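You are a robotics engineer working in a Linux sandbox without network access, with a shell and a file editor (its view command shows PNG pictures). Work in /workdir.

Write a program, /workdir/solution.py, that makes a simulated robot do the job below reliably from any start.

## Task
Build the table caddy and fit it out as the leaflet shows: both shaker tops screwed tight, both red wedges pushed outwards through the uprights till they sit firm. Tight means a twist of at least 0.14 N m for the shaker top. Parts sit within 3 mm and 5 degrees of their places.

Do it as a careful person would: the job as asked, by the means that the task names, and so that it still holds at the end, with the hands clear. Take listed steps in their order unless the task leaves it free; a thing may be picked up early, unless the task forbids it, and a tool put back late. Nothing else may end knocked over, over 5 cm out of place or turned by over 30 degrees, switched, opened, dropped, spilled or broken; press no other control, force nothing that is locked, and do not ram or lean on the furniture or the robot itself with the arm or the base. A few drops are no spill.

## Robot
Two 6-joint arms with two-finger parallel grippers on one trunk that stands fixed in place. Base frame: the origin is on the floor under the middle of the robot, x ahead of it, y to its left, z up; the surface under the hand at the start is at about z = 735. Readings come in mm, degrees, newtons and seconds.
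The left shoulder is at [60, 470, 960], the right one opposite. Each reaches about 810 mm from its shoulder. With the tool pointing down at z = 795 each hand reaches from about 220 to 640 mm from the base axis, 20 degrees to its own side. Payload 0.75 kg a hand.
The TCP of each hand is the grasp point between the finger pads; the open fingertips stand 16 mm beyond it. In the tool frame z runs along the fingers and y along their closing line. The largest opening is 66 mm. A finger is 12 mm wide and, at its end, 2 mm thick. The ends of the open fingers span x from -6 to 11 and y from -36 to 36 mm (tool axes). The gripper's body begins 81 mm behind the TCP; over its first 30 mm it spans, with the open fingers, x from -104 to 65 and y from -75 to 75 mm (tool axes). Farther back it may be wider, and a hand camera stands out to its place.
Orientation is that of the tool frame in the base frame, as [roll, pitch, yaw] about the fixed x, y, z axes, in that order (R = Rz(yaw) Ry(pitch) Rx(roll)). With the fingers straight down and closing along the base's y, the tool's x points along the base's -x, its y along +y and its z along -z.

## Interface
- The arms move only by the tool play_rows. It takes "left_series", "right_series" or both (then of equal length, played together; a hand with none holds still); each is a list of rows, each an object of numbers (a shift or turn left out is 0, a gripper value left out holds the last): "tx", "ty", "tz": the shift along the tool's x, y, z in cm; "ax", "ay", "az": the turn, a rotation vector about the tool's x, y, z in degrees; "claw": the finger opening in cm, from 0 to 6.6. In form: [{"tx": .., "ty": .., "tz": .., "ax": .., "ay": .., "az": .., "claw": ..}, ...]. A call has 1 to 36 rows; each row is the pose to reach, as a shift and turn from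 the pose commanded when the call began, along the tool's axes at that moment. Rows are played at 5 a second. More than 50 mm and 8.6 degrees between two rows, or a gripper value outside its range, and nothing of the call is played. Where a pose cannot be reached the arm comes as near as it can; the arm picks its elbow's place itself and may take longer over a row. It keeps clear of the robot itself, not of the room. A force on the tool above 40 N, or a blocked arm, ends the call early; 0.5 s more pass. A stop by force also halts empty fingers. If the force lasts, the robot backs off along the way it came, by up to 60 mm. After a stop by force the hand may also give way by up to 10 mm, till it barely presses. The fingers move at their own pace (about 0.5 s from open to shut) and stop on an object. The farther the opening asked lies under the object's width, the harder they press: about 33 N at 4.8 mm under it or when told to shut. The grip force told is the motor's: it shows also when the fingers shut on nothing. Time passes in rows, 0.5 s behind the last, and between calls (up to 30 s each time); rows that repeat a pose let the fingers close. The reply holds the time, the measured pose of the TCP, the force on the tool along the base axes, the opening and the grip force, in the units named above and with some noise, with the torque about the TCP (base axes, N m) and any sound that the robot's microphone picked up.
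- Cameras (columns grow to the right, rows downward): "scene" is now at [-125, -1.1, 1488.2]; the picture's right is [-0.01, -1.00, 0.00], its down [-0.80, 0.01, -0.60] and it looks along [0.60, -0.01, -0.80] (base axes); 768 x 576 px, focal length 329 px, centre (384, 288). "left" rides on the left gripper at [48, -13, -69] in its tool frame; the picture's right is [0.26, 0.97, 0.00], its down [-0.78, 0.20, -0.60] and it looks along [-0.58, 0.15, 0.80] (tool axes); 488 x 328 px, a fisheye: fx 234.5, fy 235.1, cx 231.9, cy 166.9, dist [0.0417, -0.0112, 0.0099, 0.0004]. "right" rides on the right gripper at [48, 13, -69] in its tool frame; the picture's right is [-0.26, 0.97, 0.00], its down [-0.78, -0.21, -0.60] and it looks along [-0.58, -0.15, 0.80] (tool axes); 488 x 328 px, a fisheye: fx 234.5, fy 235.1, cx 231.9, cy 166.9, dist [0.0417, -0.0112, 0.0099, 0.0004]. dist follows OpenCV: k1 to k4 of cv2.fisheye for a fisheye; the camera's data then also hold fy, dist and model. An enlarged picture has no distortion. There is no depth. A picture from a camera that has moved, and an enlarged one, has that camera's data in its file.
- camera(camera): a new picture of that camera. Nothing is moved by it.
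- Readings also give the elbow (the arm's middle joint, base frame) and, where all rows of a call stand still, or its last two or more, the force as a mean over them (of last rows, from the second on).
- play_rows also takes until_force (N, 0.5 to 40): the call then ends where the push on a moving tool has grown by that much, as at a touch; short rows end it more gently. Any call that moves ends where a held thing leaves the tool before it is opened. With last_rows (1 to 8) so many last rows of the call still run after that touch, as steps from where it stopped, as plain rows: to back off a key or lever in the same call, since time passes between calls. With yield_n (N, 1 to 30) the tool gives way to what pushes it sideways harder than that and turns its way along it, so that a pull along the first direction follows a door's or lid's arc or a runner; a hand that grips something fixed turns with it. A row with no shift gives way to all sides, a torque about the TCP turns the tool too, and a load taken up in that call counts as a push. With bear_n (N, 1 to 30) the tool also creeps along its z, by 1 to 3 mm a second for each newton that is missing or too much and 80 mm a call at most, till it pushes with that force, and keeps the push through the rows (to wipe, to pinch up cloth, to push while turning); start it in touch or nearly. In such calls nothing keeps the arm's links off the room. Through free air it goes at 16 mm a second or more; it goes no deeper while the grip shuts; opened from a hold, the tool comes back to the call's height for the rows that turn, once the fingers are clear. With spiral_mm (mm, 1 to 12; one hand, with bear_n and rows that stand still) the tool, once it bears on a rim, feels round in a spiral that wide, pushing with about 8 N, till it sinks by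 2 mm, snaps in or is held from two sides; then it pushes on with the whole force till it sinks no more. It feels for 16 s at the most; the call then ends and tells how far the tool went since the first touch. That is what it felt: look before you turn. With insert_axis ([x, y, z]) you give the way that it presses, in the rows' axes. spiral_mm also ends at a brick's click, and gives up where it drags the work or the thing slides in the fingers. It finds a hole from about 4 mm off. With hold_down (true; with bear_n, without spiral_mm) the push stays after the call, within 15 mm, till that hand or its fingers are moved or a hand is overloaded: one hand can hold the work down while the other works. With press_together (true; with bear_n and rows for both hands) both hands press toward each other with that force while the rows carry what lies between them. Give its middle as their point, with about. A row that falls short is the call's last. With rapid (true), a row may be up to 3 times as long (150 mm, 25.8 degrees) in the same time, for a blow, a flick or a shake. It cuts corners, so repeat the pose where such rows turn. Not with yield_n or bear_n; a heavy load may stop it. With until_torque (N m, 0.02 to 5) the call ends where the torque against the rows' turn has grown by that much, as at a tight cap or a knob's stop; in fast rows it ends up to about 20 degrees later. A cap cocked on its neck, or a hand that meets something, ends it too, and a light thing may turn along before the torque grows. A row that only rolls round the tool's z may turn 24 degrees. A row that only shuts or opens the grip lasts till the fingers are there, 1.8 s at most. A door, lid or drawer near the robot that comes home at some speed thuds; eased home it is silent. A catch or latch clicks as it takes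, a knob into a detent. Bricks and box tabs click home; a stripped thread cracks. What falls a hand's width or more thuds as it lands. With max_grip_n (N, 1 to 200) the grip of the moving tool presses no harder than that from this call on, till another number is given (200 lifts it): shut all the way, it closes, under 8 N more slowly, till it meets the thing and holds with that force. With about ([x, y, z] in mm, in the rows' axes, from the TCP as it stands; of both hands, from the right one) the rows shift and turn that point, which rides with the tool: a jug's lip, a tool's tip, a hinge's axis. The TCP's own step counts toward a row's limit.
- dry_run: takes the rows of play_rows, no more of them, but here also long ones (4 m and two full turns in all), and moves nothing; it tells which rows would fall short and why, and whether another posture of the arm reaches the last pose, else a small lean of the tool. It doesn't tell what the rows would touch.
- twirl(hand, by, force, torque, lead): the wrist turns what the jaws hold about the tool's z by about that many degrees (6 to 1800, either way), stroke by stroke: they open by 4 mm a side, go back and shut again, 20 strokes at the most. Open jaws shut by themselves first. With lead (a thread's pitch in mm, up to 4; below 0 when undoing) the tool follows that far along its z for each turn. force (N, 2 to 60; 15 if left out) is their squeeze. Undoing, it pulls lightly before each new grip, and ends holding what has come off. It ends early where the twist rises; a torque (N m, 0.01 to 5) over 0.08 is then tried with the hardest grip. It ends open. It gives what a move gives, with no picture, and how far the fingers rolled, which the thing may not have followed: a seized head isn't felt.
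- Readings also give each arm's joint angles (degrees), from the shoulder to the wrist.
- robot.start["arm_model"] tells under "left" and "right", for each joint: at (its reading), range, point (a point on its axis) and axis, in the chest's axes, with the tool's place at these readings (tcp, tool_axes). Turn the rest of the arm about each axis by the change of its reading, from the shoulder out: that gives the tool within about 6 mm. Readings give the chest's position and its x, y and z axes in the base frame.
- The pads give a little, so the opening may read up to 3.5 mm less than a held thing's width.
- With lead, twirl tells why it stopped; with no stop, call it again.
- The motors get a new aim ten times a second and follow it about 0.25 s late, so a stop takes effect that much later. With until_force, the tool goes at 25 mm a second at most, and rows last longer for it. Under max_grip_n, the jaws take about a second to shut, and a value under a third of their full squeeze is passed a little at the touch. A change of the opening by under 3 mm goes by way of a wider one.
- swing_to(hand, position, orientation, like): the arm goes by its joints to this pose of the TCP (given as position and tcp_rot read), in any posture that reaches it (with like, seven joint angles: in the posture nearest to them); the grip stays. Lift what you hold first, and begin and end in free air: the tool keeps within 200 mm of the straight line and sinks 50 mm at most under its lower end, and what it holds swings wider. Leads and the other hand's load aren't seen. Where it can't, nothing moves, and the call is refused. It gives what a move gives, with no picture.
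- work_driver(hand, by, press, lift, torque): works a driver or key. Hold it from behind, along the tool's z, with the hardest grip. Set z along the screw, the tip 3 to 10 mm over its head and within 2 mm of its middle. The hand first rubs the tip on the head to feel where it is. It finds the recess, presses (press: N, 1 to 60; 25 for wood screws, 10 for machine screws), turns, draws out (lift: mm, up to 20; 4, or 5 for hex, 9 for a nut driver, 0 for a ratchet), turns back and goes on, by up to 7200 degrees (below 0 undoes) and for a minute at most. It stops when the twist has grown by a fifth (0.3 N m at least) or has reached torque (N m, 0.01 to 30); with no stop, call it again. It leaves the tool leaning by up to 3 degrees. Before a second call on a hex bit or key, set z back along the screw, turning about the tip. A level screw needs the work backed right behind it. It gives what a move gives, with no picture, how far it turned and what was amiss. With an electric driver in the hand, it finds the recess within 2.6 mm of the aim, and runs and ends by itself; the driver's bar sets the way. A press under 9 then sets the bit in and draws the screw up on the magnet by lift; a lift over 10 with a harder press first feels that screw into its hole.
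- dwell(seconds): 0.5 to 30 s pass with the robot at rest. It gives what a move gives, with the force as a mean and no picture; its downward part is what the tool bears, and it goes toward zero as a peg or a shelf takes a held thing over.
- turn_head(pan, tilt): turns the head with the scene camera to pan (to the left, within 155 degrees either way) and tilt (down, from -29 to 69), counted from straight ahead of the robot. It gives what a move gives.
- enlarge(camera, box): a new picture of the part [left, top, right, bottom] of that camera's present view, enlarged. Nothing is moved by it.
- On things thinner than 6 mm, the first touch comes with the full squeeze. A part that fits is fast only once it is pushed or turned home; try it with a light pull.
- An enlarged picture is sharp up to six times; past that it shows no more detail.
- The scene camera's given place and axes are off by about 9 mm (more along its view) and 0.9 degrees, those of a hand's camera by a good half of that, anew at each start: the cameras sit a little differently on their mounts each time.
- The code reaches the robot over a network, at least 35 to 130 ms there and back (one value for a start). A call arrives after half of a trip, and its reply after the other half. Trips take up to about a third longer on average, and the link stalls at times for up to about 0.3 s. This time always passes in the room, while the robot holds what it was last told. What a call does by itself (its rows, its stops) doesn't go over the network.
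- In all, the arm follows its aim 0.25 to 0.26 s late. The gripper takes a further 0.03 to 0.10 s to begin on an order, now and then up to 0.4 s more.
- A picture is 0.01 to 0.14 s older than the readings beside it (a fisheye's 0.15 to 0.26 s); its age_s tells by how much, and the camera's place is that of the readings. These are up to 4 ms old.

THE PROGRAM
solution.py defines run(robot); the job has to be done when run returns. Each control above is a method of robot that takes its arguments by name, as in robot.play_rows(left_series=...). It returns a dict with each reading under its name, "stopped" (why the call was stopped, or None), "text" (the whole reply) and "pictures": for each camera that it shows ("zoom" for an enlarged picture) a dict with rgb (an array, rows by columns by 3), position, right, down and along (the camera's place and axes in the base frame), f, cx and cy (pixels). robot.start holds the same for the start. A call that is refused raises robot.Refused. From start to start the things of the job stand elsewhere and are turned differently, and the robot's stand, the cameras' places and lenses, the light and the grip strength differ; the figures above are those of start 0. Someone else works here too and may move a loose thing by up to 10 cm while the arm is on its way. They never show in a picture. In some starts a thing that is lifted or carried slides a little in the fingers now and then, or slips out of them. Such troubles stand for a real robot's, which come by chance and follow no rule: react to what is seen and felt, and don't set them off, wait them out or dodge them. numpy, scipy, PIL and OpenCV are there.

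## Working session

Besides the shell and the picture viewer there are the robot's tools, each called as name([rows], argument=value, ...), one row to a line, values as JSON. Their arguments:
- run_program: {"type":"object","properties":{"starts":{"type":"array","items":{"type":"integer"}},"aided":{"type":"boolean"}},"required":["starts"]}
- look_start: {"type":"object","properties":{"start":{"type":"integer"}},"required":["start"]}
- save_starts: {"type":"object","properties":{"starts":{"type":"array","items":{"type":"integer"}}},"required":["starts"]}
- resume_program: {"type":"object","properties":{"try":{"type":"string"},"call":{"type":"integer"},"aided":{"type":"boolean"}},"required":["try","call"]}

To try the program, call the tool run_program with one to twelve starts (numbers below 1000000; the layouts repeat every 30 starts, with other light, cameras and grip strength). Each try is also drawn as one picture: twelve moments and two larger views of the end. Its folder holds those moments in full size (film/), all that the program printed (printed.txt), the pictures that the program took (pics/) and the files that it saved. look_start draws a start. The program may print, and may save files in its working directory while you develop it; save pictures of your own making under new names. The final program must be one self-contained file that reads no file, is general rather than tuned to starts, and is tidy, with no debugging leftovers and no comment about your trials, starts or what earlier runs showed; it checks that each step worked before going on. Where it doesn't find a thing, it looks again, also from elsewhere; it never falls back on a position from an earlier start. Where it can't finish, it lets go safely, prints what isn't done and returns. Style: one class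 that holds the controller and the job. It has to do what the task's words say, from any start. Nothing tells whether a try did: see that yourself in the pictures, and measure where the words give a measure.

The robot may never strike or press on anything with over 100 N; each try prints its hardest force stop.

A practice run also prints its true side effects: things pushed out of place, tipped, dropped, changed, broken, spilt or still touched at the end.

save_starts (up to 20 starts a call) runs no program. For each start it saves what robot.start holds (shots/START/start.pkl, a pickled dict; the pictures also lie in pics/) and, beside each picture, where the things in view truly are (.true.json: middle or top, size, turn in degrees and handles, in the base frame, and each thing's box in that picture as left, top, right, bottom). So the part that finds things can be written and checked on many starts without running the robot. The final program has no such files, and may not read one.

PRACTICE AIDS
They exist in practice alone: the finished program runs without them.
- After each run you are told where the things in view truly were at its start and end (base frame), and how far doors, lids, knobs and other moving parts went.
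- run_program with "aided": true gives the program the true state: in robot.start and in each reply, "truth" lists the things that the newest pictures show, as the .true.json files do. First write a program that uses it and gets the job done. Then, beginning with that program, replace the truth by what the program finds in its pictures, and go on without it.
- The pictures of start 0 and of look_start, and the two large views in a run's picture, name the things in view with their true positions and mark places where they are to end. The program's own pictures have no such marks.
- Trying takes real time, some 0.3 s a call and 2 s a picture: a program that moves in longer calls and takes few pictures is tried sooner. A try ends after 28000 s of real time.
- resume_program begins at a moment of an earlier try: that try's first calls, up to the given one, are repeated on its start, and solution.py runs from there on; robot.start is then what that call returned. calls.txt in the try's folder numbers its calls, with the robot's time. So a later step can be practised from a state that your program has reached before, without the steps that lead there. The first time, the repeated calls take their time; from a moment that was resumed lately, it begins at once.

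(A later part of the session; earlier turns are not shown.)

run_program(starts=[1,2,3,9,15,18], aided=true)

```text
start 1: the program ran to its end; ended at 1626 s after 1047 calls; force stops 0; side effects: none; picture: runs/029_start1/film.png
truly, at the start (base frame, mm): caddy base middle [491.0, 106.0, 743.0], turned -99.0 degrees; pierced plate middle [515.0, 400.0, 755.0], turned -90.0 degrees; handle bar middle [335.0, 100.0, 742.0], turned -90.0 degrees; dark upright middle [570.0, -110.0, 852.0], turned -90.0 degrees; red wedge middle [290.0, -290.0, 743.0], turned 44.0 degrees; lacquered holder middle [311.0, 373.0, 794.0], turned -163.0 degrees; spice shaker middle [385.0, -177.0, 772.0], turned 52.0 degrees; dark upright middle [570.0, -190.0, 852.0], turned -90.0 degrees; red wedge middle [496.0, -94.0, 743.0], turned 96.0 degrees; lacquered holder middle [335.0, 535.0, 794.0], turned -79.0 degrees; spice shaker middle [513.0, -313.0, 772.0], turned 61.0 degrees; toothpick pot middle [491.0, -234.0, 766.0], turned -168.0 degrees; shaker top middle [266.0, 89.0, 743.0], turned -56.0 degrees; shaker top middle [499.0, -167.0, 743.0], turned -121.0 degrees
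truly, at the end (base frame, mm): caddy base middle [406.0, -15.0, 743.0], turned -89.0 degrees; pierced plate middle [406.0, -15.0, 785.0], turned -89.0 degrees; handle bar middle [406.0, -16.0, 928.0], turned -89.0 degrees; dark upright middle [405.0, 93.0, 850.0], turned -89.0 degrees; red wedge middle [408.0, -119.0, 943.0], turned -88.0 degrees; lacquered holder middle [465.0, -59.0, 810.0], turned 91.0 degrees; spice shaker middle [349.0, 51.0, 788.0], turned -176.0 degrees; dark upright middle [408.0, -123.0, 850.0], turned -89.0 degrees; red wedge middle [405.0, 86.0, 944.0], turned 91.0 degrees; lacquered holder middle [463.0, 33.0, 810.0], turned -179.0 degrees; spice shaker middle [351.0, -81.0, 788.0], turned -33.0 degrees; toothpick pot middle [350.0, -15.0, 782.0], turned 137.0 degrees; shaker top middle [349.0, 51.0, 823.0], turned -93.0 degrees; shaker top middle [351.0, -81.0, 823.0], turned -4.0 degrees
                                                                                                                                                                                                                                                                                                                                                                                                                                                                                                                                                                                                                                                                                                                                                                                                                                                                                                                                                                                                                                                                                                                                                                                                                                                                                                                                                                                                                                                                                                                       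                                                                                                                                                                                                                                                                                                                                                                                                                                                                                                                                                                                                                                                                                                                                                                                                                                                         
EVENTS 56 the right arm's goal is out of reach ['travel'] ; 471 the toothpick pot does not sit right []
END ok up0.9 up0.1 pl0.0 ho1.3 ho1.6 po1.0 sh1.0 sh1.0 to1.0 to1.0 ba1.0 we+0.5(0.9) we+3.5(3.5) wall 1225

start 2: the program ran to its end; ended at 616 s after 328 calls; force stops 0; side effects: none; picture: runs/029_start2/film.png
truly, at the start (base frame, mm): caddy base middle [457.0, -4.0, 743.0], turned -11.0 degrees; pierced plate middle [465.0, 300.0, 755.0], turned -90.0 degrees; handle bar middle [229.0, -36.0, 742.0], turned 93.0 degrees; dark upright middle [520.0, -210.0, 852.0], turned -90.0 degrees; red wedge middle [348.0, -434.0, 743.0], turned -71.0 degrees; lacquered holder middle [290.0, 257.0, 794.0], turned -178.0 degrees; spice shaker middle [616.0, -321.0, 772.0], turned 138.0 degrees; dark upright middle [520.0, -290.0, 852.0], turned -90.0 degrees; red wedge middle [539.0, -380.0, 743.0], turned 153.0 degrees; lacquered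 holder middle [300.0, 454.0, 794.0], turned 170.0 degrees; spice shaker middle [346.0, -327.0, 772.0], turned -36.0 degrees; toothpick pot middle [329.0, -236.0, 766.0], turned 45.0 degrees; shaker top middle [259.0, -461.0, 743.0], turned 41.0 degrees; shaker top middle [498.0, -441.0, 743.0], turned 27.0 degrees
truly, at the end (base frame, mm): caddy base middle [416.0, 3.0, 743.0], turned -70.0 degrees; pierced plate middle [465.0, 300.0, 755.0], turned -90.0 degrees; handle bar middle [229.0, -36.0, 742.0], turned 93.0 degrees; dark upright middle [648.0, -211.0, 762.0], turned -91.0 degrees; red wedge middle [348.0, -434.0, 743.0], turned -71.0 degrees; lacquered holder middle [290.0, 257.0, 794.0], turned -178.0 degrees; spice shaker middle [616.0, -321.0, 772.0], turned 138.0 degrees; dark upright middle [520.0, -290.0, 852.0], turned -90.0 degrees; red wedge middle [539.0, -380.0, 743.0], turned 153.0 degrees; lacquered holder middle [300.0, 454.0, 794.0], turned 170.0 degrees; spice shaker middle [346.0, -327.0, 772.0], turned -36.0 degrees; toothpick pot middle [329.0, -236.0, 766.0], turned 45.0 degrees; shaker top middle [259.0, -461.0, 743.0], turned 41.0 degrees; shaker top middle [498.0, -441.0, 743.0], turned 27.0 degrees
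                                                                                                                                                                                                                                                                                                                                                                                                                                                                                                                                                                                                                                                                                                                                                                                                                                                                                                                                                                                                                                                                                                                                                                                                                                                                                                                                                                                                                                                                                                                                                                                                                                                                                                                                                                                                                                                                                                                                                  
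EVENTS 112 the fingers don't get round the base ['drag', 'take_hold', 'reach'] ; 162 the upright is not seen in the fingers ['fit_in', 'sight_load'] ; 196 the upright is not seen in the fingers ['fit_in', 'sight_load'] ; 211 LOST upright ; 234 a upright is not to be found ['review', 'find'] ; 264 a upright is not to be found ['review', 'find'] ; 294 a upright is not to be found ['review', 'find'] ; 324 a upright is not to be found ['review', 'find']
END left upright up414.7/98 up202.9/20 pl302.5/20 ho252.4/18 ho339.9/18 po223.1 sh373.2 sh252.5 to517.9 to388.1 ba266.6/17 we-502.5(541.0)/43 we+301.5(362.1)/137 wall 408

start 3: the program ran to its end; ended at 509 s after 320 calls; force stops 0; side effects: none; picture: runs/029_start3/film.png
truly, at the start (base frame, mm): caddy base middle [526.0, -109.0, 743.0], turned 13.0 degrees; pierced plate middle [515.0, 200.0, 755.0], turned -90.0 degrees; handle bar middle [337.0, -96.0, 742.0], turned -89.0 degrees; dark upright middle [570.0, -310.0, 852.0], turned -90.0 degrees; red wedge middle [324.0, -332.0, 743.0], turned 42.0 degrees; lacquered holder middle [323.0, 126.0, 794.0], turned -86.0 degrees; spice shaker middle [647.0, -301.0, 772.0], turned -87.0 degrees; dark upright middle [570.0, -390.0, 852.0], turned -90.0 degrees; red wedge middle [470.0, -370.0, 743.0], turned 145.0 degrees; lacquered holder middle [325.0, 271.0, 794.0], turned -87.0 degrees; spice shaker middle [403.0, -482.0, 772.0], turned -21.0 degrees; toothpick pot middle [484.0, -282.0, 766.0], turned -150.0 degrees; shaker top middle [402.0, -310.0, 743.0], turned 177.0 degrees; shaker top middle [487.0, -558.0, 743.0], turned 119.0 degrees
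truly, at the end (base frame, mm): caddy base middle [405.0, -73.0, 743.0], turned 77.0 degrees; pierced plate middle [515.0, 200.0, 755.0], turned -90.0 degrees; handle bar middle [620.0, -562.0, 742.0], turned 54.0 degrees; dark upright middle [570.0, -310.0, 852.0], turned -90.0 degrees; red wedge middle [324.0, -332.0, 743.0], turned 42.0 degrees; lacquered holder middle [323.0, 126.0, 794.0], turned -86.0 degrees; spice shaker middle [647.0, -301.0, 772.0], turned -87.0 degrees; dark upright middle [570.0, -390.0, 852.0], turned -90.0 degrees; red wedge middle [470.0, -370.0, 743.0], turned 145.0 degrees; lacquered holder middle [325.0, 271.0, 794.0], turned -87.0 degrees; spice shaker middle [403.0, -482.0, 772.0], turned -21.0 degrees; toothpick pot middle [297.0, -442.0, 766.0], turned -162.0 degrees; shaker top middle [402.0, -310.0, 743.0], turned 177.0 degrees; shaker top middle [487.0, -558.0, 743.0], turned 119.0 degrees
                                                                                                                                                                                                                                                                                                                                                                                                                                                                                                                                                                                                                                                                                                                                                                                                                                                                                                                                                                                                                                                                                                                                                                                                                                                                                                                                                                                                                                                                                                           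                                                                                                                                                                                                                                                                                                                
EVENTS 92 the toothpick pot is not where it was ['make_room', 'set_aside', 'pick ; 98 LOST toothpick pot ; 158 the fingers don't get round the base ['drag', 'take_hold', 'reach'] ; 189 play_rows None | right hand out of reach, approached as far as the arm ; 189 the right arm stopped: out of reach ['drag', 'release', 'set_opening', ; 205 play_rows None | right hand out of reach, approached as far as the arm ; 205 the right arm stopped: out of reach ['drag', 'release', 'set_opening', ; 236 play_rows None | right hand out of reach, approached as far as the arm
END drawing the base near up370.0/13 up230.6/13 pl295.9/13 ho223.6/17 ho286.9/17 po385.7 sh415.4 sh358.2 to326.1 to212.6 ba565.6/23 we-371.1(422.1)/35 we+170.1(263.4)/145 wall 380

start 9: the program ran to its end; ended at 66 s after 161 calls; force stops 0; side effects: none; picture: runs/029_start9/film.png
truly, at the start (base frame, mm): caddy base middle [522.0, -65.0, 743.0], turned 87.0 degrees; pierced plate middle [515.0, 250.0, 755.0], turned -90.0 degrees; handle bar middle [323.0, -82.0, 742.0], turned -77.0 degrees; dark upright middle [570.0, -260.0, 852.0], turned -90.0 degrees; red wedge middle [664.0, -374.0, 743.0], turned 111.0 degrees; lacquered holder middle [348.0, 237.0, 794.0], turned 153.0 degrees; spice shaker middle [499.0, -239.0, 772.0], turned 165.0 degrees; dark upright middle [570.0, -340.0, 852.0], turned -90.0 degrees; red wedge middle [399.0, -273.0, 743.0], turned 113.0 degrees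; lacquered holder middle [343.0, 397.0, 794.0], turned 44.0 degrees; spice shaker middle [548.0, -487.0, 772.0], turned 100.0 degrees; toothpick pot middle [302.0, -391.0, 766.0], turned 167.0 degrees; shaker top middle [377.0, -357.0, 743.0], turned -106.0 degrees; shaker top middle [330.0, -524.0, 743.0], turned 79.0 degrees; leaflet middle [767.0, 51.0, 868.0], turned -88.0 degrees
truly, at the end (base frame, mm): caddy base middle [522.0, -65.0, 743.0], turned 87.0 degrees; pierced plate middle [515.0, 250.0, 755.0], turned -90.0 degrees; handle bar middle [323.0, -82.0, 742.0], turned -77.0 degrees; dark upright middle [570.0, -260.0, 852.0], turned -90.0 degrees; red wedge middle [664.0, -374.0, 743.0], turned 111.0 degrees; lacquered holder middle [348.0, 237.0, 794.0], turned 153.0 degrees; spice shaker middle [499.0, -239.0, 772.0], turned 165.0 degrees; dark upright middle [570.0, -340.0, 852.0], turned -90.0 degrees; red wedge middle [399.0, -273.0, 743.0], turned 113.0 degrees; lacquered holder middle [343.0, 397.0, 794.0], turned 44.0 degrees; spice shaker middle [548.0, -487.0, 772.0], turned 100.0 degrees; toothpick pot middle [302.0, -391.0, 766.0], turned 167.0 degrees; shaker top middle [377.0, -357.0, 743.0], turned -106.0 degrees; shaker top middle [330.0, -524.0, 743.0], turned 79.0 degrees
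                                                                                                                                                                                                                                                                                                                                                                                                                                                                                                                                                                                                                                                                                                                                                                                                                                                                                                                                                                                                                                                                                                                                                                                                                                                                                                                                                                                                                                                                                                                                                                                                                                                                                                                                                                                                                                                                                                                                                                                                                                                                                                        
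EVENTS 26 the rack of the uprights is not in sight [] ; 53 the rack of the uprights is not in sight [] ; 79 the rack of the uprights is not in sight [] ; 106 the rack of the uprights is not in sight [] ; 132 the rack of the uprights is not in sight [] ; 159 the rack of the uprights is not in sight []
END finding the parts up305.8/3 up102.4/3 pl316.5/3 ho349.0/24 ho419.1/24 po367.9 sh245.1 sh117.9 to381.1 to257.4 ba272.9/16 we-314.7(389.3)/26 we+113.7(255.8)/154 wall 146

start 15: the program ran to its end; ended at 1433 s after 907 calls; force stops 0; side effects: none; picture: runs/029_start15/film.png
truly, at the start (base frame, mm): caddy base middle [525.0, -14.0, 743.0], turned -88.0 degrees; pierced plate middle [515.0, 300.0, 755.0], turned -90.0 degrees; handle bar middle [342.0, 74.0, 742.0], turned 95.0 degrees; dark upright middle [570.0, -210.0, 852.0], turned -90.0 degrees; red wedge middle [326.0, -461.0, 743.0], turned 158.0 degrees; lacquered holder middle [351.0, 302.0, 794.0], turned -109.0 degrees; spice shaker middle [405.0, -270.0, 772.0], turned 49.0 degrees; dark upright middle [570.0, -290.0, 852.0], turned -90.0 degrees; red wedge middle [300.0, -313.0, 743.0], turned -60.0 degrees; lacquered holder middle [311.0, 439.0, 794.0], turned 170.0 degrees; spice shaker middle [748.0, -314.0, 772.0], turned 83.0 degrees; toothpick pot middle [478.0, -419.0, 766.0], turned 5.0 degrees; shaker top middle [496.0, -242.0, 743.0], turned 61.0 degrees; shaker top middle [357.0, -353.0, 743.0], turned 95.0 degrees
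truly, at the end (base frame, mm): caddy base middle [401.0, 14.0, 743.0], turned -77.0 degrees; pierced plate middle [402.0, 15.0, 785.0], turned -77.0 degrees; handle bar middle [402.0, 14.0, 928.0], turned 103.0 degrees; dark upright middle [377.0, 120.0, 850.0], turned -77.0 degrees; red wedge middle [379.0, 114.0, 943.0], turned 102.0 degrees; lacquered holder middle [467.0, -17.0, 810.0], turned -77.0 degrees; spice shaker middle [332.0, 67.0, 788.0], turned 26.0 degrees; dark upright middle [426.0, -91.0, 850.0], turned 103.0 degrees; red wedge middle [425.0, -86.0, 943.0], turned -77.0 degrees; lacquered holder middle [446.0, 73.0, 810.0], turned -167.0 degrees; spice shaker middle [361.0, -61.0, 788.0], turned 157.0 degrees; toothpick pot middle [347.0, 3.0, 782.0], turned 57.0 degrees; shaker top middle [361.0, -61.0, 823.0], turned -168.0 degrees; shaker top middle [332.0, 67.0, 823.0], turned 127.0 degrees
                                                                                                                                                                                                                                                                                                                                                                                                                                                                                                                                                                                                                                                                                                                                                                                                                                                                                                                                                                                                                                                                                                                                                                                                                                                                                                                                                                                                                                                                                                                           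                                                                                                                                                                                                                                                                                                                                                                                                                                                                                                                                                                                                                                                                                                                                                                                                                                                                                                                                                     
EVENTS 
END ok up0.8 up0.7 pl1.4 ho1.4 ho1.0 po1.7 sh1.4 sh1.9 to1.4 to1.9 ba1.0 we+1.9(2.2) we+2.3(2.5) wall 1103

start 18: the program ran to its end; ended at 1607 s after 1034 calls; force stops 0; side effects: none; picture: runs/029_start18/film.png
truly, at the start (base frame, mm): caddy base middle [490.0, 44.0, 743.0], turned -87.0 degrees; pierced plate middle [515.0, 350.0, 755.0], turned -90.0 degrees; handle bar middle [324.0, 80.0, 742.0], turned -85.0 degrees; dark upright middle [570.0, -160.0, 852.0], turned -90.0 degrees; red wedge middle [296.0, -165.0, 743.0], turned 13.0 degrees; lacquered holder middle [346.0, 299.0, 794.0], turned -85.0 degrees; spice shaker middle [286.0, -105.0, 772.0], turned 20.0 degrees; dark upright middle [570.0, -240.0, 852.0], turned -90.0 degrees; red wedge middle [644.0, -96.0, 743.0], turned -148.0 degrees; lacquered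 holder middle [352.0, 457.0, 794.0], turned 15.0 degrees; spice shaker middle [635.0, -160.0, 772.0], turned -72.0 degrees; toothpick pot middle [492.0, -298.0, 766.0], turned -120.0 degrees; shaker top middle [380.0, -380.0, 743.0], turned 116.0 degrees; shaker top middle [522.0, -396.0, 743.0], turned 131.0 degrees
truly, at the end (base frame, mm): caddy base middle [410.0, -21.0, 743.0], turned -78.0 degrees; pierced plate middle [409.0, -20.0, 785.0], turned -78.0 degrees; handle bar middle [409.0, -21.0, 928.0], turned -78.0 degrees; dark upright middle [387.0, 85.0, 850.0], turned -78.0 degrees; red wedge middle [430.0, -121.0, 943.0], turned -77.0 degrees; lacquered holder middle [454.0, 37.0, 810.0], turned 102.0 degrees; spice shaker middle [340.0, 33.0, 788.0], turned 50.0 degrees; dark upright middle [431.0, -127.0, 850.0], turned -78.0 degrees; red wedge middle [388.0, 80.0, 943.0], turned 101.0 degrees; lacquered holder middle [474.0, -53.0, 810.0], turned -168.0 degrees; spice shaker middle [368.0, -96.0, 788.0], turned -56.0 degrees; toothpick pot middle [354.0, -31.0, 782.0], turned -37.0 degrees; shaker top middle [340.0, 33.0, 823.0], turned 92.0 degrees; shaker top middle [368.0, -96.0, 823.0], turned -95.0 degrees
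                                                                                                                                                                                                                                                                                                                                                                                                                                                                                                                                                                                                                                                                                                                                                                                                                                                                                                                                                                                                                                                                                                                                                                                                                                                                                                                                                                                                                                                                                                                                                                                                                                                                                                                                                                                                                                                                                                                                                                                                                                                                                                                                                                                                                                                                     
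EVENTS 48 the left arm's goal is out of reach ['travel'] ; 175 play_rows None | left hand out of reach, approached as far as the arm  ; 175 the left arm stopped: out of reach ['drag', 'release', 'set_opening', 
END ok up0.7 up1.5 pl1.4 ho2.5 ho1.7 po2.0 sh1.9 sh1.5 to1.9 to1.6 ba1.0 we+2.9(2.9) we+1.5(1.9) wall 1225
```

```bash
cd /workdir && ls && wc -l src/*.py
```

```text
build.py
dev
mont.py
pics
runs
shots
show.sh
solution.py
src
start0
tab.py
tab.txt
    99 src/a_geom.py
   226 src/b_shapes.py
   293 src/c_vision.py
   197 src/d_arm.py
    90 src/e_parts.py
   122 src/f_find.py
   267 src/g_control.py
   343 src/h_see.py
   158 src/i_handle.py
   427 src/j_job.py
     4 src/z_run.py
  2226 total
```

```bash
cd /workdir && cat src/a_geom.py src/b_shapes.py src/e_parts.py
```

```text
"""Builds the table caddy of the leaflet and fits it out.

Parts are found and followed by fitting their edges to enlarged pictures. The
same fits calibrate the cameras and the arms while the job goes on. Lengths are
in mm, poses are 4 x 4 matrices in a frame in which the table top is level.
"""
import heapq
import itertools
from collections import Counter
from contextlib import suppress
from functools import partial
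from types import SimpleNamespace as Record

import cv2
import numpy as np
from scipy.spatial import ConvexHull
from scipy.spatial.distance import cdist
from scipy.spatial.transform import Rotation

TABLE = 735.0
X, Y, Z = np.eye(3)
POST, SQUARE_PITCH, SQUARE_ROW, ROUND_PITCH, ROUND_ROW = 108, 46, 57, 66, -56


# ---------------------------------------------------------------- poses

def norm(v):
    return np.linalg.norm(v, axis=-1)


def unit(v):
    v = np.asarray(v, float)
    return v / (norm(v)[..., None] + 1e-12)


def rotation(vector):
    return cv2.Rodrigues(np.asarray(vector, float))[0]


def rotation_vector(matrix):
    return Rotation.from_matrix(matrix[..., :3, :3]).as_rotvec()


def pose(matrix=np.eye(3), place=(0, 0, 0)):
    result = np.eye(4)
    result[:3, :3] = matrix[:3, :3]
    result[:3, 3] = place
    return result


def shift(*vector):
    return pose(place=np.ravel(vector))


def turn(axis, degrees):
    return pose(rotation(np.asarray(axis) * np.radians(degrees)))


def inverse(p):
    return pose(p[:3, :3].T, -p[:3, :3].T @ p[:3, 3])


def apply(p, points):
    return np.asarray(points) @ p[:3, :3].T + p[:3, 3]


def local(p, points):
    return (np.asarray(points) - p[:3, 3]) @ p[:3, :3]


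def skew(v):
    return np.array([[0, -v[2], v[1]], [v[2], 0, -v[0]], [-v[1], v[0], 0]])


def twisted(p, twist, pivot=None):
    """The pose shifted by twist[:3] and turned by twist[3:] about the pivot."""
    pivot = p[:3, 3] if pivot is None else pivot
    spin = rotation(twist[3:])
    return pose(spin @ p[:3, :3], pivot + spin @ (p[:3, 3] - pivot) + twist[:3])


def twist_between(start, end):
    return np.r_[end[:3, 3] - start[:3, 3], rotation_vector(end[:3, :3] @ start[:3, :3].T)]


def gap(start, end):
    """Distance and angle in degrees between two poses."""
    twist = twist_between(start, end)
    return norm(twist[:3]), np.degrees(norm(twist[3:]))


def heading(p):
    return np.degrees(np.arctan2(p[1, 0], p[0, 0]))


def lean(p):
    return np.degrees(np.arccos(np.clip(p[2, 2], -1, 1)))


# ---------------------------------------------------------------- shapes

def new_shape():
    """Cameras see its edges and barrels; convex pieces, added or cut out, hide; solids collide."""
    return Record(edges=np.zeros((0, 7)), barrels=[], pieces=[], hulls=[], solids=np.zeros((0, 7)))


def rectangle(length, width, z, x=0.0, y=0.0):
    return np.array([[x + a * length / 2, y + b * width / 2, z] for a, b in ((1, 1), (-1, 1), (-1, -1), (1, -1))])


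def circle(radius, z, x=0.0, y=0.0, sides=40):
    angles = np.arange(sides) * 2 * np.pi / sides
    return np.c_[x + radius * np.cos(angles), y + radius * np.sin(angles), np.full(sides, z)]


def rounded(length, width, radius, z):
    middles = rectangle(length - 2 * radius, width - 2 * radius, z)
    return np.array([middle + radius * np.array([np.cos(a), np.sin(a), 0]) for k, middle in enumerate(middles)
                     for a in (k + np.linspace(0, 1, 5)) * np.pi / 2])


def add_line(shape, points, step, weight=1.0, closed=True):
    points = np.asarray(points, float)
    for start, end in zip(points, np.roll(points, -1, 0) if closed else points[1:]):
        length = norm(end - start)
        count = max(1, int(length / step + 0.5))
        if length > 0.8:
            places = start + np.outer((np.arange(count) + 0.5) / count, end - start)
            shape.edges = np.vstack([shape.edges, np.c_[places, np.tile([*unit(end - start), weight], (count, 1))]])


def add_piece(shape, sign, *rings):
    hull = ConvexHull(np.vstack(rings))
    shape.pieces.append((sign, np.unique(hull.equations.round(6), axis=0)))
    if sign > 0:
        shape.hulls.append(hull.points[hull.vertices])
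        shape.corners = np.vstack(shape.hulls)
        shape.centre = (shape.corners.min(0) + shape.corners.max(0)) / 2
        shape.half = shape.corners.max(0) - shape.centre
        shape.radius = norm(shape.corners - shape.centre).max()


def add_hole(shape, ring, thickness, bevel, step=2.5):
    """A hole through a board, bevelled at both ends; ring(wider, z) gives its outline."""
    rings = [ring(bevel, 0), ring(0, bevel), ring(0, thickness - bevel), ring(bevel, thickness)]
    for points, weight in zip(rings, (0.6, 0.7, 1.0, 0.6)):
        add_line(shape, points, step, weight)
    for lower, upper in zip(rings, rings[1:]):
        add_piece(shape, -1, lower, upper)


def add_slot(shape, length, width, x, y, thickness, bevel):
    add_hole(shape, lambda more, z: rectangle(length + 2 * more, width + 2 * more, z, x, y), thickness, bevel)


def add_bore(shape, radius, x, y, thickness, bevel):
    add_hole(shape, lambda more, z: circle(radius + more, z, x, y), thickness, bevel, 9)


def add_solid(shape, x, y, z, rounding=0.0):
    """A box between the given limits, with its upright edges rounded."""
    limits = np.array([x, y, z], float)
    shape.solids = np.vstack([shape.solids, [*limits.mean(1), *np.ptp(limits, axis=1) / 2, rounding]])


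def add_prism(shape, first, second, step):
    add_line(shape, first, step)
    add_line(shape, second, step)
    for ends in zip(first, second):
        add_line(shape, ends, step, closed=False)


def block_shape(*blocks):
    shape = new_shape()
    for limits in blocks:
        add_piece(shape, 1, list(itertools.product(*limits)))
        add_solid(shape, *limits)
    return shape


def board_shape(length, width, thickness, slot, bevel):
    shape = new_shape()
    bottom, top = (rounded(length - 0.15, width - 0.15, 8, z) for z in (0.3, thickness - 0.3))
    add_line(shape, bottom, 5)
    add_line(shape, top, 5)
    add_piece(shape, 1, bottom, top, *[rounded(length - 8, width - 8, 8, z) for z in (0, thickness)])
    for x in (-POST, POST):
        add_slot(shape, *slot, x, 0, thickness, bevel)
    return shape


def turned_shape(rings, barrel, *profiles):
    """A round part: its visible rings and the profiles of its pieces, as (radius, height)."""
    shape = new_shape()
    shape.barrels.append(barrel)
    for radius, z in rings:
        add_line(shape, circle(radius, z, sides=48), 9)
    for profile in profiles:
        add_piece(shape, 1, *[circle(radius, z, sides=24) for radius, z in profile])
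        radius = max(radius for radius, _ in profile)
        add_solid(shape, (-radius, radius), (-radius, radius), (profile[0][1], profile[-1][1]), radius)
    return shape


def base_shape():
    shape = board_shape(256, 200, 16, (12.4, 30.4), 1.37)
    add_solid(shape, (-101.8, 101.8), (-100, 100), (0, 16))
    for side in (-1, 1):
        add_solid(shape, (-128, 128), (15.2 * side, 100 * side), (0, 16))
        add_solid(shape, (114.2 * side, 128 * side), (-16, 16), (0, 16))
    return shape


def plate_shape():
    shape = board_shape(256, 200, 8, (13.2, 35.2), 1.14)
    add_bore(shape, 16.9, 0, ROUND_ROW, 8, 1.14)
    add_solid(shape, (-128, 128), (-100, 24.6), (0, 8))
    add_solid(shape, (-128, 128), (89.4, 100), (0, 8))
    add_solid(shape, (-13.6, 13.6), (24, 90), (0, 8))
    for side in (-1, 1):
        add_slot(shape, 64.8, 64.8, SQUARE_PITCH * side, SQUARE_ROW, 8, 1.14)
        add_bore(shape, 21.9, ROUND_PITCH * side, ROUND_ROW, 8, 1.14)
        add_solid(shape, (78.4 * side, 128 * side), (24, 90), (0, 8))
    return shape


def bar_shape():
    shape = board_shape(270, 36, 14, (13.15, 25), 1.47)
    add_solid(shape, (-135, 135), (-18, 18), (0, 14))
    return shape


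def upright_shape():
    def face(half, x):
        return np.array([(x, y, z) for y, z in half] + [(x, -y, z) for y, z in half[::-1]])

    shape = new_shape()
    steps = [[(13.4, 0), (14.9, 1.5), (14.9, 15)], [(21.9, 15), (21.9, 44.8)],
             [(16.9, 44.8), (16.9, 183.6), (15.5, 185)], [(11.9, 185), (11.9, 224.9), (8.9, 227.9)]]
    side, slot = sum(steps, []), [(5.55, 198.2), (5.55, 212.3)]
    for half in (side, slot):
        add_prism(shape, face(half, -5.72), face(half, 5.72), 3)
    for half in steps + [slot]:
        add_piece(shape, -1 if half is slot else 1, face(half, -5.72), face(half, 5.72))
    for half in steps:
        add_solid(shape, (-5.8, 5.8), (-half[1][0], half[1][0]), (half[0][1], half[-1][1]))
    return shape


def holder_shape():
    def half(z):
        return 28.6 + 6.08 * z / 118

    def square(z, inset=0.0):
        return rectangle(2 * (half(z) - inset), 2 * (half(z) - inset), z)

    def add(points, step, weight=1.0, inset=0.0):
        for angle in range(0, 360, 90):
            add_line(shape, apply(turn(Z, angle), [(half(z) - inset, y, z) for y, z in points]), step, weight, False)

    shape = new_shape()
    add([(half(0), 0), (half(118), 118)], 4)
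    add([(-half(0), 0), (-15.9, 0), (-12.4, 8.9), (12.4, 8.9), (15.9, 0), (half(0), 0)], 3)
    for z in (24, 26.5, 40, 42.5, 76, 78.5, 92, 94.5):
        add([(-half(z), z), (half(z), z)], 9, 0.6)
    for inset in (0, 5.1):
        add([(inset - half(118), 118.2), (-17, 112), (17, 112), (half(118) - inset, 118.2)], 3, inset=inset)
    add_piece(shape, 1, square(0), square(112))
    add_piece(shape, -1, square(14, 5.1), square(112, 5.1))
    add_solid(shape, (-30.6, 30.6), (-30.6, 30.6), (0, 65))
    for side in (-1, 1):
        add_solid(shape, (28.6 * side, 33.9 * side), (-34, 34), (65, 113))
        add_solid(shape, (-34, 34), (28.6 * side, 33.9 * side), (65, 113))
    return shape


def wedge_shape():
    shape = new_shape()
    sections = [np.array([(x, half, 0), (x, half, z), (x, -half, z), (x, -half, 0)])
                for x, half, z in ((-27.85, 4.9, 16.5), (24, 4.9, 9), (27.85, 3, 8.5))]
    add_line(shape, sections[0], 1.5)
    add_line(shape, sections[-1], 1.5)
    for line in zip(*sections):
        add_line(shape, line, 2, closed=False)
    add_piece(shape, 1, *sections)
    add_solid(shape, (-28, 0), (-5, 5), (0, 16))
    add_solid(shape, (0, 28), (-5, 5), (0, 12))
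    return shape


def slab_shape(length, width, bottom, top, step):
    """A block of which only the outline of the top is looked for."""
    shape = block_shape([(-length / 2, length / 2), (-width / 2, width / 2), (bottom, top)])
    add_line(shape, rectangle(length, width, top), step)
    return shape


def rack_shape():
    shape = block_shape([(-70, 70), (-35, 35), (0, 18)])
    add_prism(shape, rectangle(139.8, 69.8, 0), rectangle(139.8, 69.8, 17.8), 4)
    return shape


def finger_shape(side):
    """A finger of the shut gripper, in the tool's frame."""
    def at(corners, thickness=None):
        return [(x, side * (7.48 * (16 - z) / 71 + x / 80 - 0.15 + (thickness(z) if thickness else 0)), z)
                for x, z in corners]

    def tapering(z):
        return min(1.14 + 0.37 * (15.44 - z), 24)

    shape = new_shape()
    front, tip, heel, back = (18.13, -35), (8.63, 15.44), (-1.3, 15.2), (-24.9, -50)
    window = [(-15.06, -50), (2.26, -1.81), (9.52, -40)]
    add_line(shape, at([front, tip, heel, back]), 1.5, closed=False)
    add_line(shape, at(window), 1.5, 0.7, closed=False)
    add_line(shape, at([front, tip], tapering), 1.5, closed=False)
    for corners in ([tip, front, window[2], window[1]], [heel, back, window[0], window[1]], [tip, heel, window[1]],
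                    [(10, -40), front, (33, -48), (33, -58), (27, -80), (10, -80)],
                    [back, (20, -54), (20, -80), (-25, -80)]):
        add_piece(shape, 1, at(corners), at(corners, tapering))
    return shape


# ---------------------------------------------------------------- parts

def resting(shape, up):
    """The pose in which a shape lies on the plane z = 0, over the origin, with that side up."""
    up = unit(up)
    across = unit(np.cross(up, X if abs(up[0]) < 0.9 else Z))
    lying = pose(np.array([np.cross(across, up), across, up]))
    return shift(*-apply(lying, shape.centre)[:2], -apply(lying, shape.corners)[:, 2].min()) @ lying


def pinch(point, axis, width, play=9.0, cost=0.0, askew=0):
    """Grasps round one closing line. Fingers that come askew turn the part as they shut."""
    axis = unit(axis)
    across = unit(np.cross(axis, -Z))
    upright = pose(np.c_[across, axis, np.cross(across, axis)], point)
    tools = [turn(Z, flip) @ turn(Y, tilt) @ shift(-FINGERTIP) for flip in (0, 180) for tilt in range(-180, 180, 10)]
    return [(upright @ tool, upright @ turn(Z, askew) @ tool, width, min(width + 2 * play, FULL_OPENING), cost)
            for tool in tools]


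def new_grasps(rows, place=np.eye(4)):
    """holds are the tool's poses on the held part, aims those on the part before the fingers shut."""
    holds, aims, widths, openings, costs = map(np.array, zip(*rows))
    return Record(holds=place @ holds, aims=place @ aims, widths=widths, openings=openings, costs=costs)


def new_kind(name, shape, colour, ups, symmetry, pinches=(), stand_off=55.0):
    """colour: the middle and spread of its log(red / green) and log(green / blue), less the table's."""
    kind = Record(name=name, shape=shape, colour=np.array(colour), symmetry=symmetry, stand_off=stand_off,
                  rests=[resting(shape, up) for up in ups],
                  turns=np.array([turn(Z, 360 * k / symmetry) for k in range(symmetry)]))
    points = surface_points(shape)
    kind.beads = np.c_[points, np.zeros(len(points))]
    if pinches:
        kind.grasps = new_grasps(sum(pinches, []))
    return kind


BASE = new_kind("base", base_shape(), [(0.22, 0.38), (0.09, 0.13)], [Z], 2, [pinch((121.1, 0, 10), X, 13.8, 3.5)], 45)
PLATE = new_kind("pierced plate", plate_shape(), [(0.04, 0.125), (0.05, 0.07)], [Z], 1,
                 [pinch((0, 38, 6), X, 27.2), pinch((0, 46, 6), X, 27.2, cost=1), pinch((0, 42, 8), X, 27.2, cost=3)])
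BAR = new_kind("handle bar", bar_shape(), [(0.21, 0.37), (0.09, 0.13)], [Z, Y], 2,
               [pinch((0, 0, 10), Y, 36), pinch((40, 0, 10), Y, 36, cost=2), pinch((124.8, 0, 10), X, 20.4, 4, 5)])
UPRIGHT = new_kind("upright", upright_shape(), [(0.42, 0.38), (0.13, 0.14)], [X], 2,
                   [pinch((0, 0, 180), X, 11.6), pinch((0, 0, 150), X, 11.6), pinch((0, 0, 170), Y, 34, cost=3),
                    pinch((0, 0, 130), Y, 34, cost=3), pinch((0, 0, 210), Y, 24, cost=5)], 85)
HOLDER = new_kind("holder", holder_shape(), [(0.85, 0.13), (0.45, 0.17)], [Z, (1, 0, 0.05), -Z], 4,
                  [pinch((31.1, 0, 98), (1, 0, -0.05), 5.1), pinch((0, 0, 18), X, 59, cost=8)])
SHAKER = new_kind("shaker", turned_shape([(21, 1.4), (21, 63), (15.83, 74), (13.86, 74)], (21, 1, 62),
                                         [(20, 0), (21, 1.4), (21, 63)], [(17, 63), (17, 71), (15.8, 74)]),
                  [(0.12, 0.22), (0.08, 0.11)], [Z, X, -Z], 24,
                  [pinch((0, 0, 52), X, 42, 7), pinch((0, 0, 20), X, 42, cost=3)], 60)
POT = new_kind("toothpick pot", turned_shape([(16, 1.4), (16, 61), (12.83, 62)], (16, 1, 61),
                                             [(15, 0), (16, 1.4), (16, 61), (15, 62)]),
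               [(-0.11, 0.56), (0.12, 0.27)], [Z, X, -Z], 24,
               [pinch((0, 0, 51), X, 32), pinch((0, 0, 16), X, 32, cost=3)])
TOP = new_kind("shaker top", turned_shape([(21, 0), (21, 12.35), (18.1, 15.55)], (21, 0, 13),
                                          [(21, 0), (21, 12.35), (18.1, 15.55)]),
               [(0.33, 0.23), (0.09, 0.12)], [Z, X, -Z], 24, [pinch((0, 0, 12), X, 42, 6), pinch((0, 0, 5), X, 42, cost=3)], 45)
WEDGE = new_kind("wedge", wedge_shape(), [(0.76, 0.19), (0.26, 0.15)], [Z, Y, -Y, (-0.145, 0, -1)], 1,
                 [pinch((-18, 0, 10), Y, 10), pinch((-18, 0, 12), Y, 10, 4, 3), pinch((10, 0, 9.5), Y, 10, 4, 4),
                  pinch((0, 0, 9.5), X, 56, cost=4), *[pinch((-16, 0, 10), Y, 10, 10, 6, askew) for askew in (-22, 22)]])
RACK = new_kind("rack", rack_shape(), [(0.12, 0.24), (0.07, 0.1)], [Z], 2)
BENCH = new_kind("table", slab_shape(720, 1299, -32, 0, 8), [(0, 0), (0.06, 0.06)], [Z], 2)
BATTENS = block_shape([(-128, 128), (-100, 100), (-16, -8)])
BACK_OF_TABLE = block_shape([(170, 400), (-650, 650), (115, 290)], [(210, 400), (-650, 650), (0, 115)])
RACK_SOCKETS = [shift(x, 0, 3) for x in (-40, 40)]

TOP_LOOSE, TOP_HOME, PITCH = 70.0, 64.4, 3.0

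# Tool poses on a wedge in which one finger is behind its head and the other outside the upright.
SQUEEZES = new_grasps(pinch((0, 0, 0), X, 42, 12), shift(-6.5, 0, 18) @ turn(Y, -10))


def new_steps(kind, x, y, z, guide, entries, way=Z, stop=-2):
    """A part goes to its seat on the base against the way. So far before the seat it enters its guide, and it stops."""
    return [Record(name=f"{word}{kind.name}", kind=kind, seat=shift(x * side, y, z) @ turn(Z, 90 - 90 * side),
                   guide=guide, entries=entries, way=np.array(way), stop=stop)
            for word, side in ((("left ", -1), ("right ", 1)) if x else (("", 1),))]


# The leaflet, with the round holes to the robot.
STEPS = [*new_steps(UPRIGHT, POST, 0, 1, BASE, [15]),
         *new_steps(PLATE, 0, 0, 46, UPRIGHT, [183, 140]),
         *new_steps(HOLDER, SQUARE_PITCH, SQUARE_ROW, 16, PLATE, [38]),
         *new_steps(POT, 0, ROUND_ROW, 16, PLATE, [38]),
         *new_steps(SHAKER, ROUND_PITCH, ROUND_ROW, 16, PLATE, [38]),
         *new_steps(TOP, ROUND_PITCH, ROUND_ROW, 16 + TOP_LOOSE, SHAKER, [4]),
         *new_steps(BAR, 0, 0, 186, UPRIGHT, [43]),
         *new_steps(WEDGE, 100.5, 0, 200, UPRIGHT, [26], way=(-1, 0, 0.07), stop=2)]
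```

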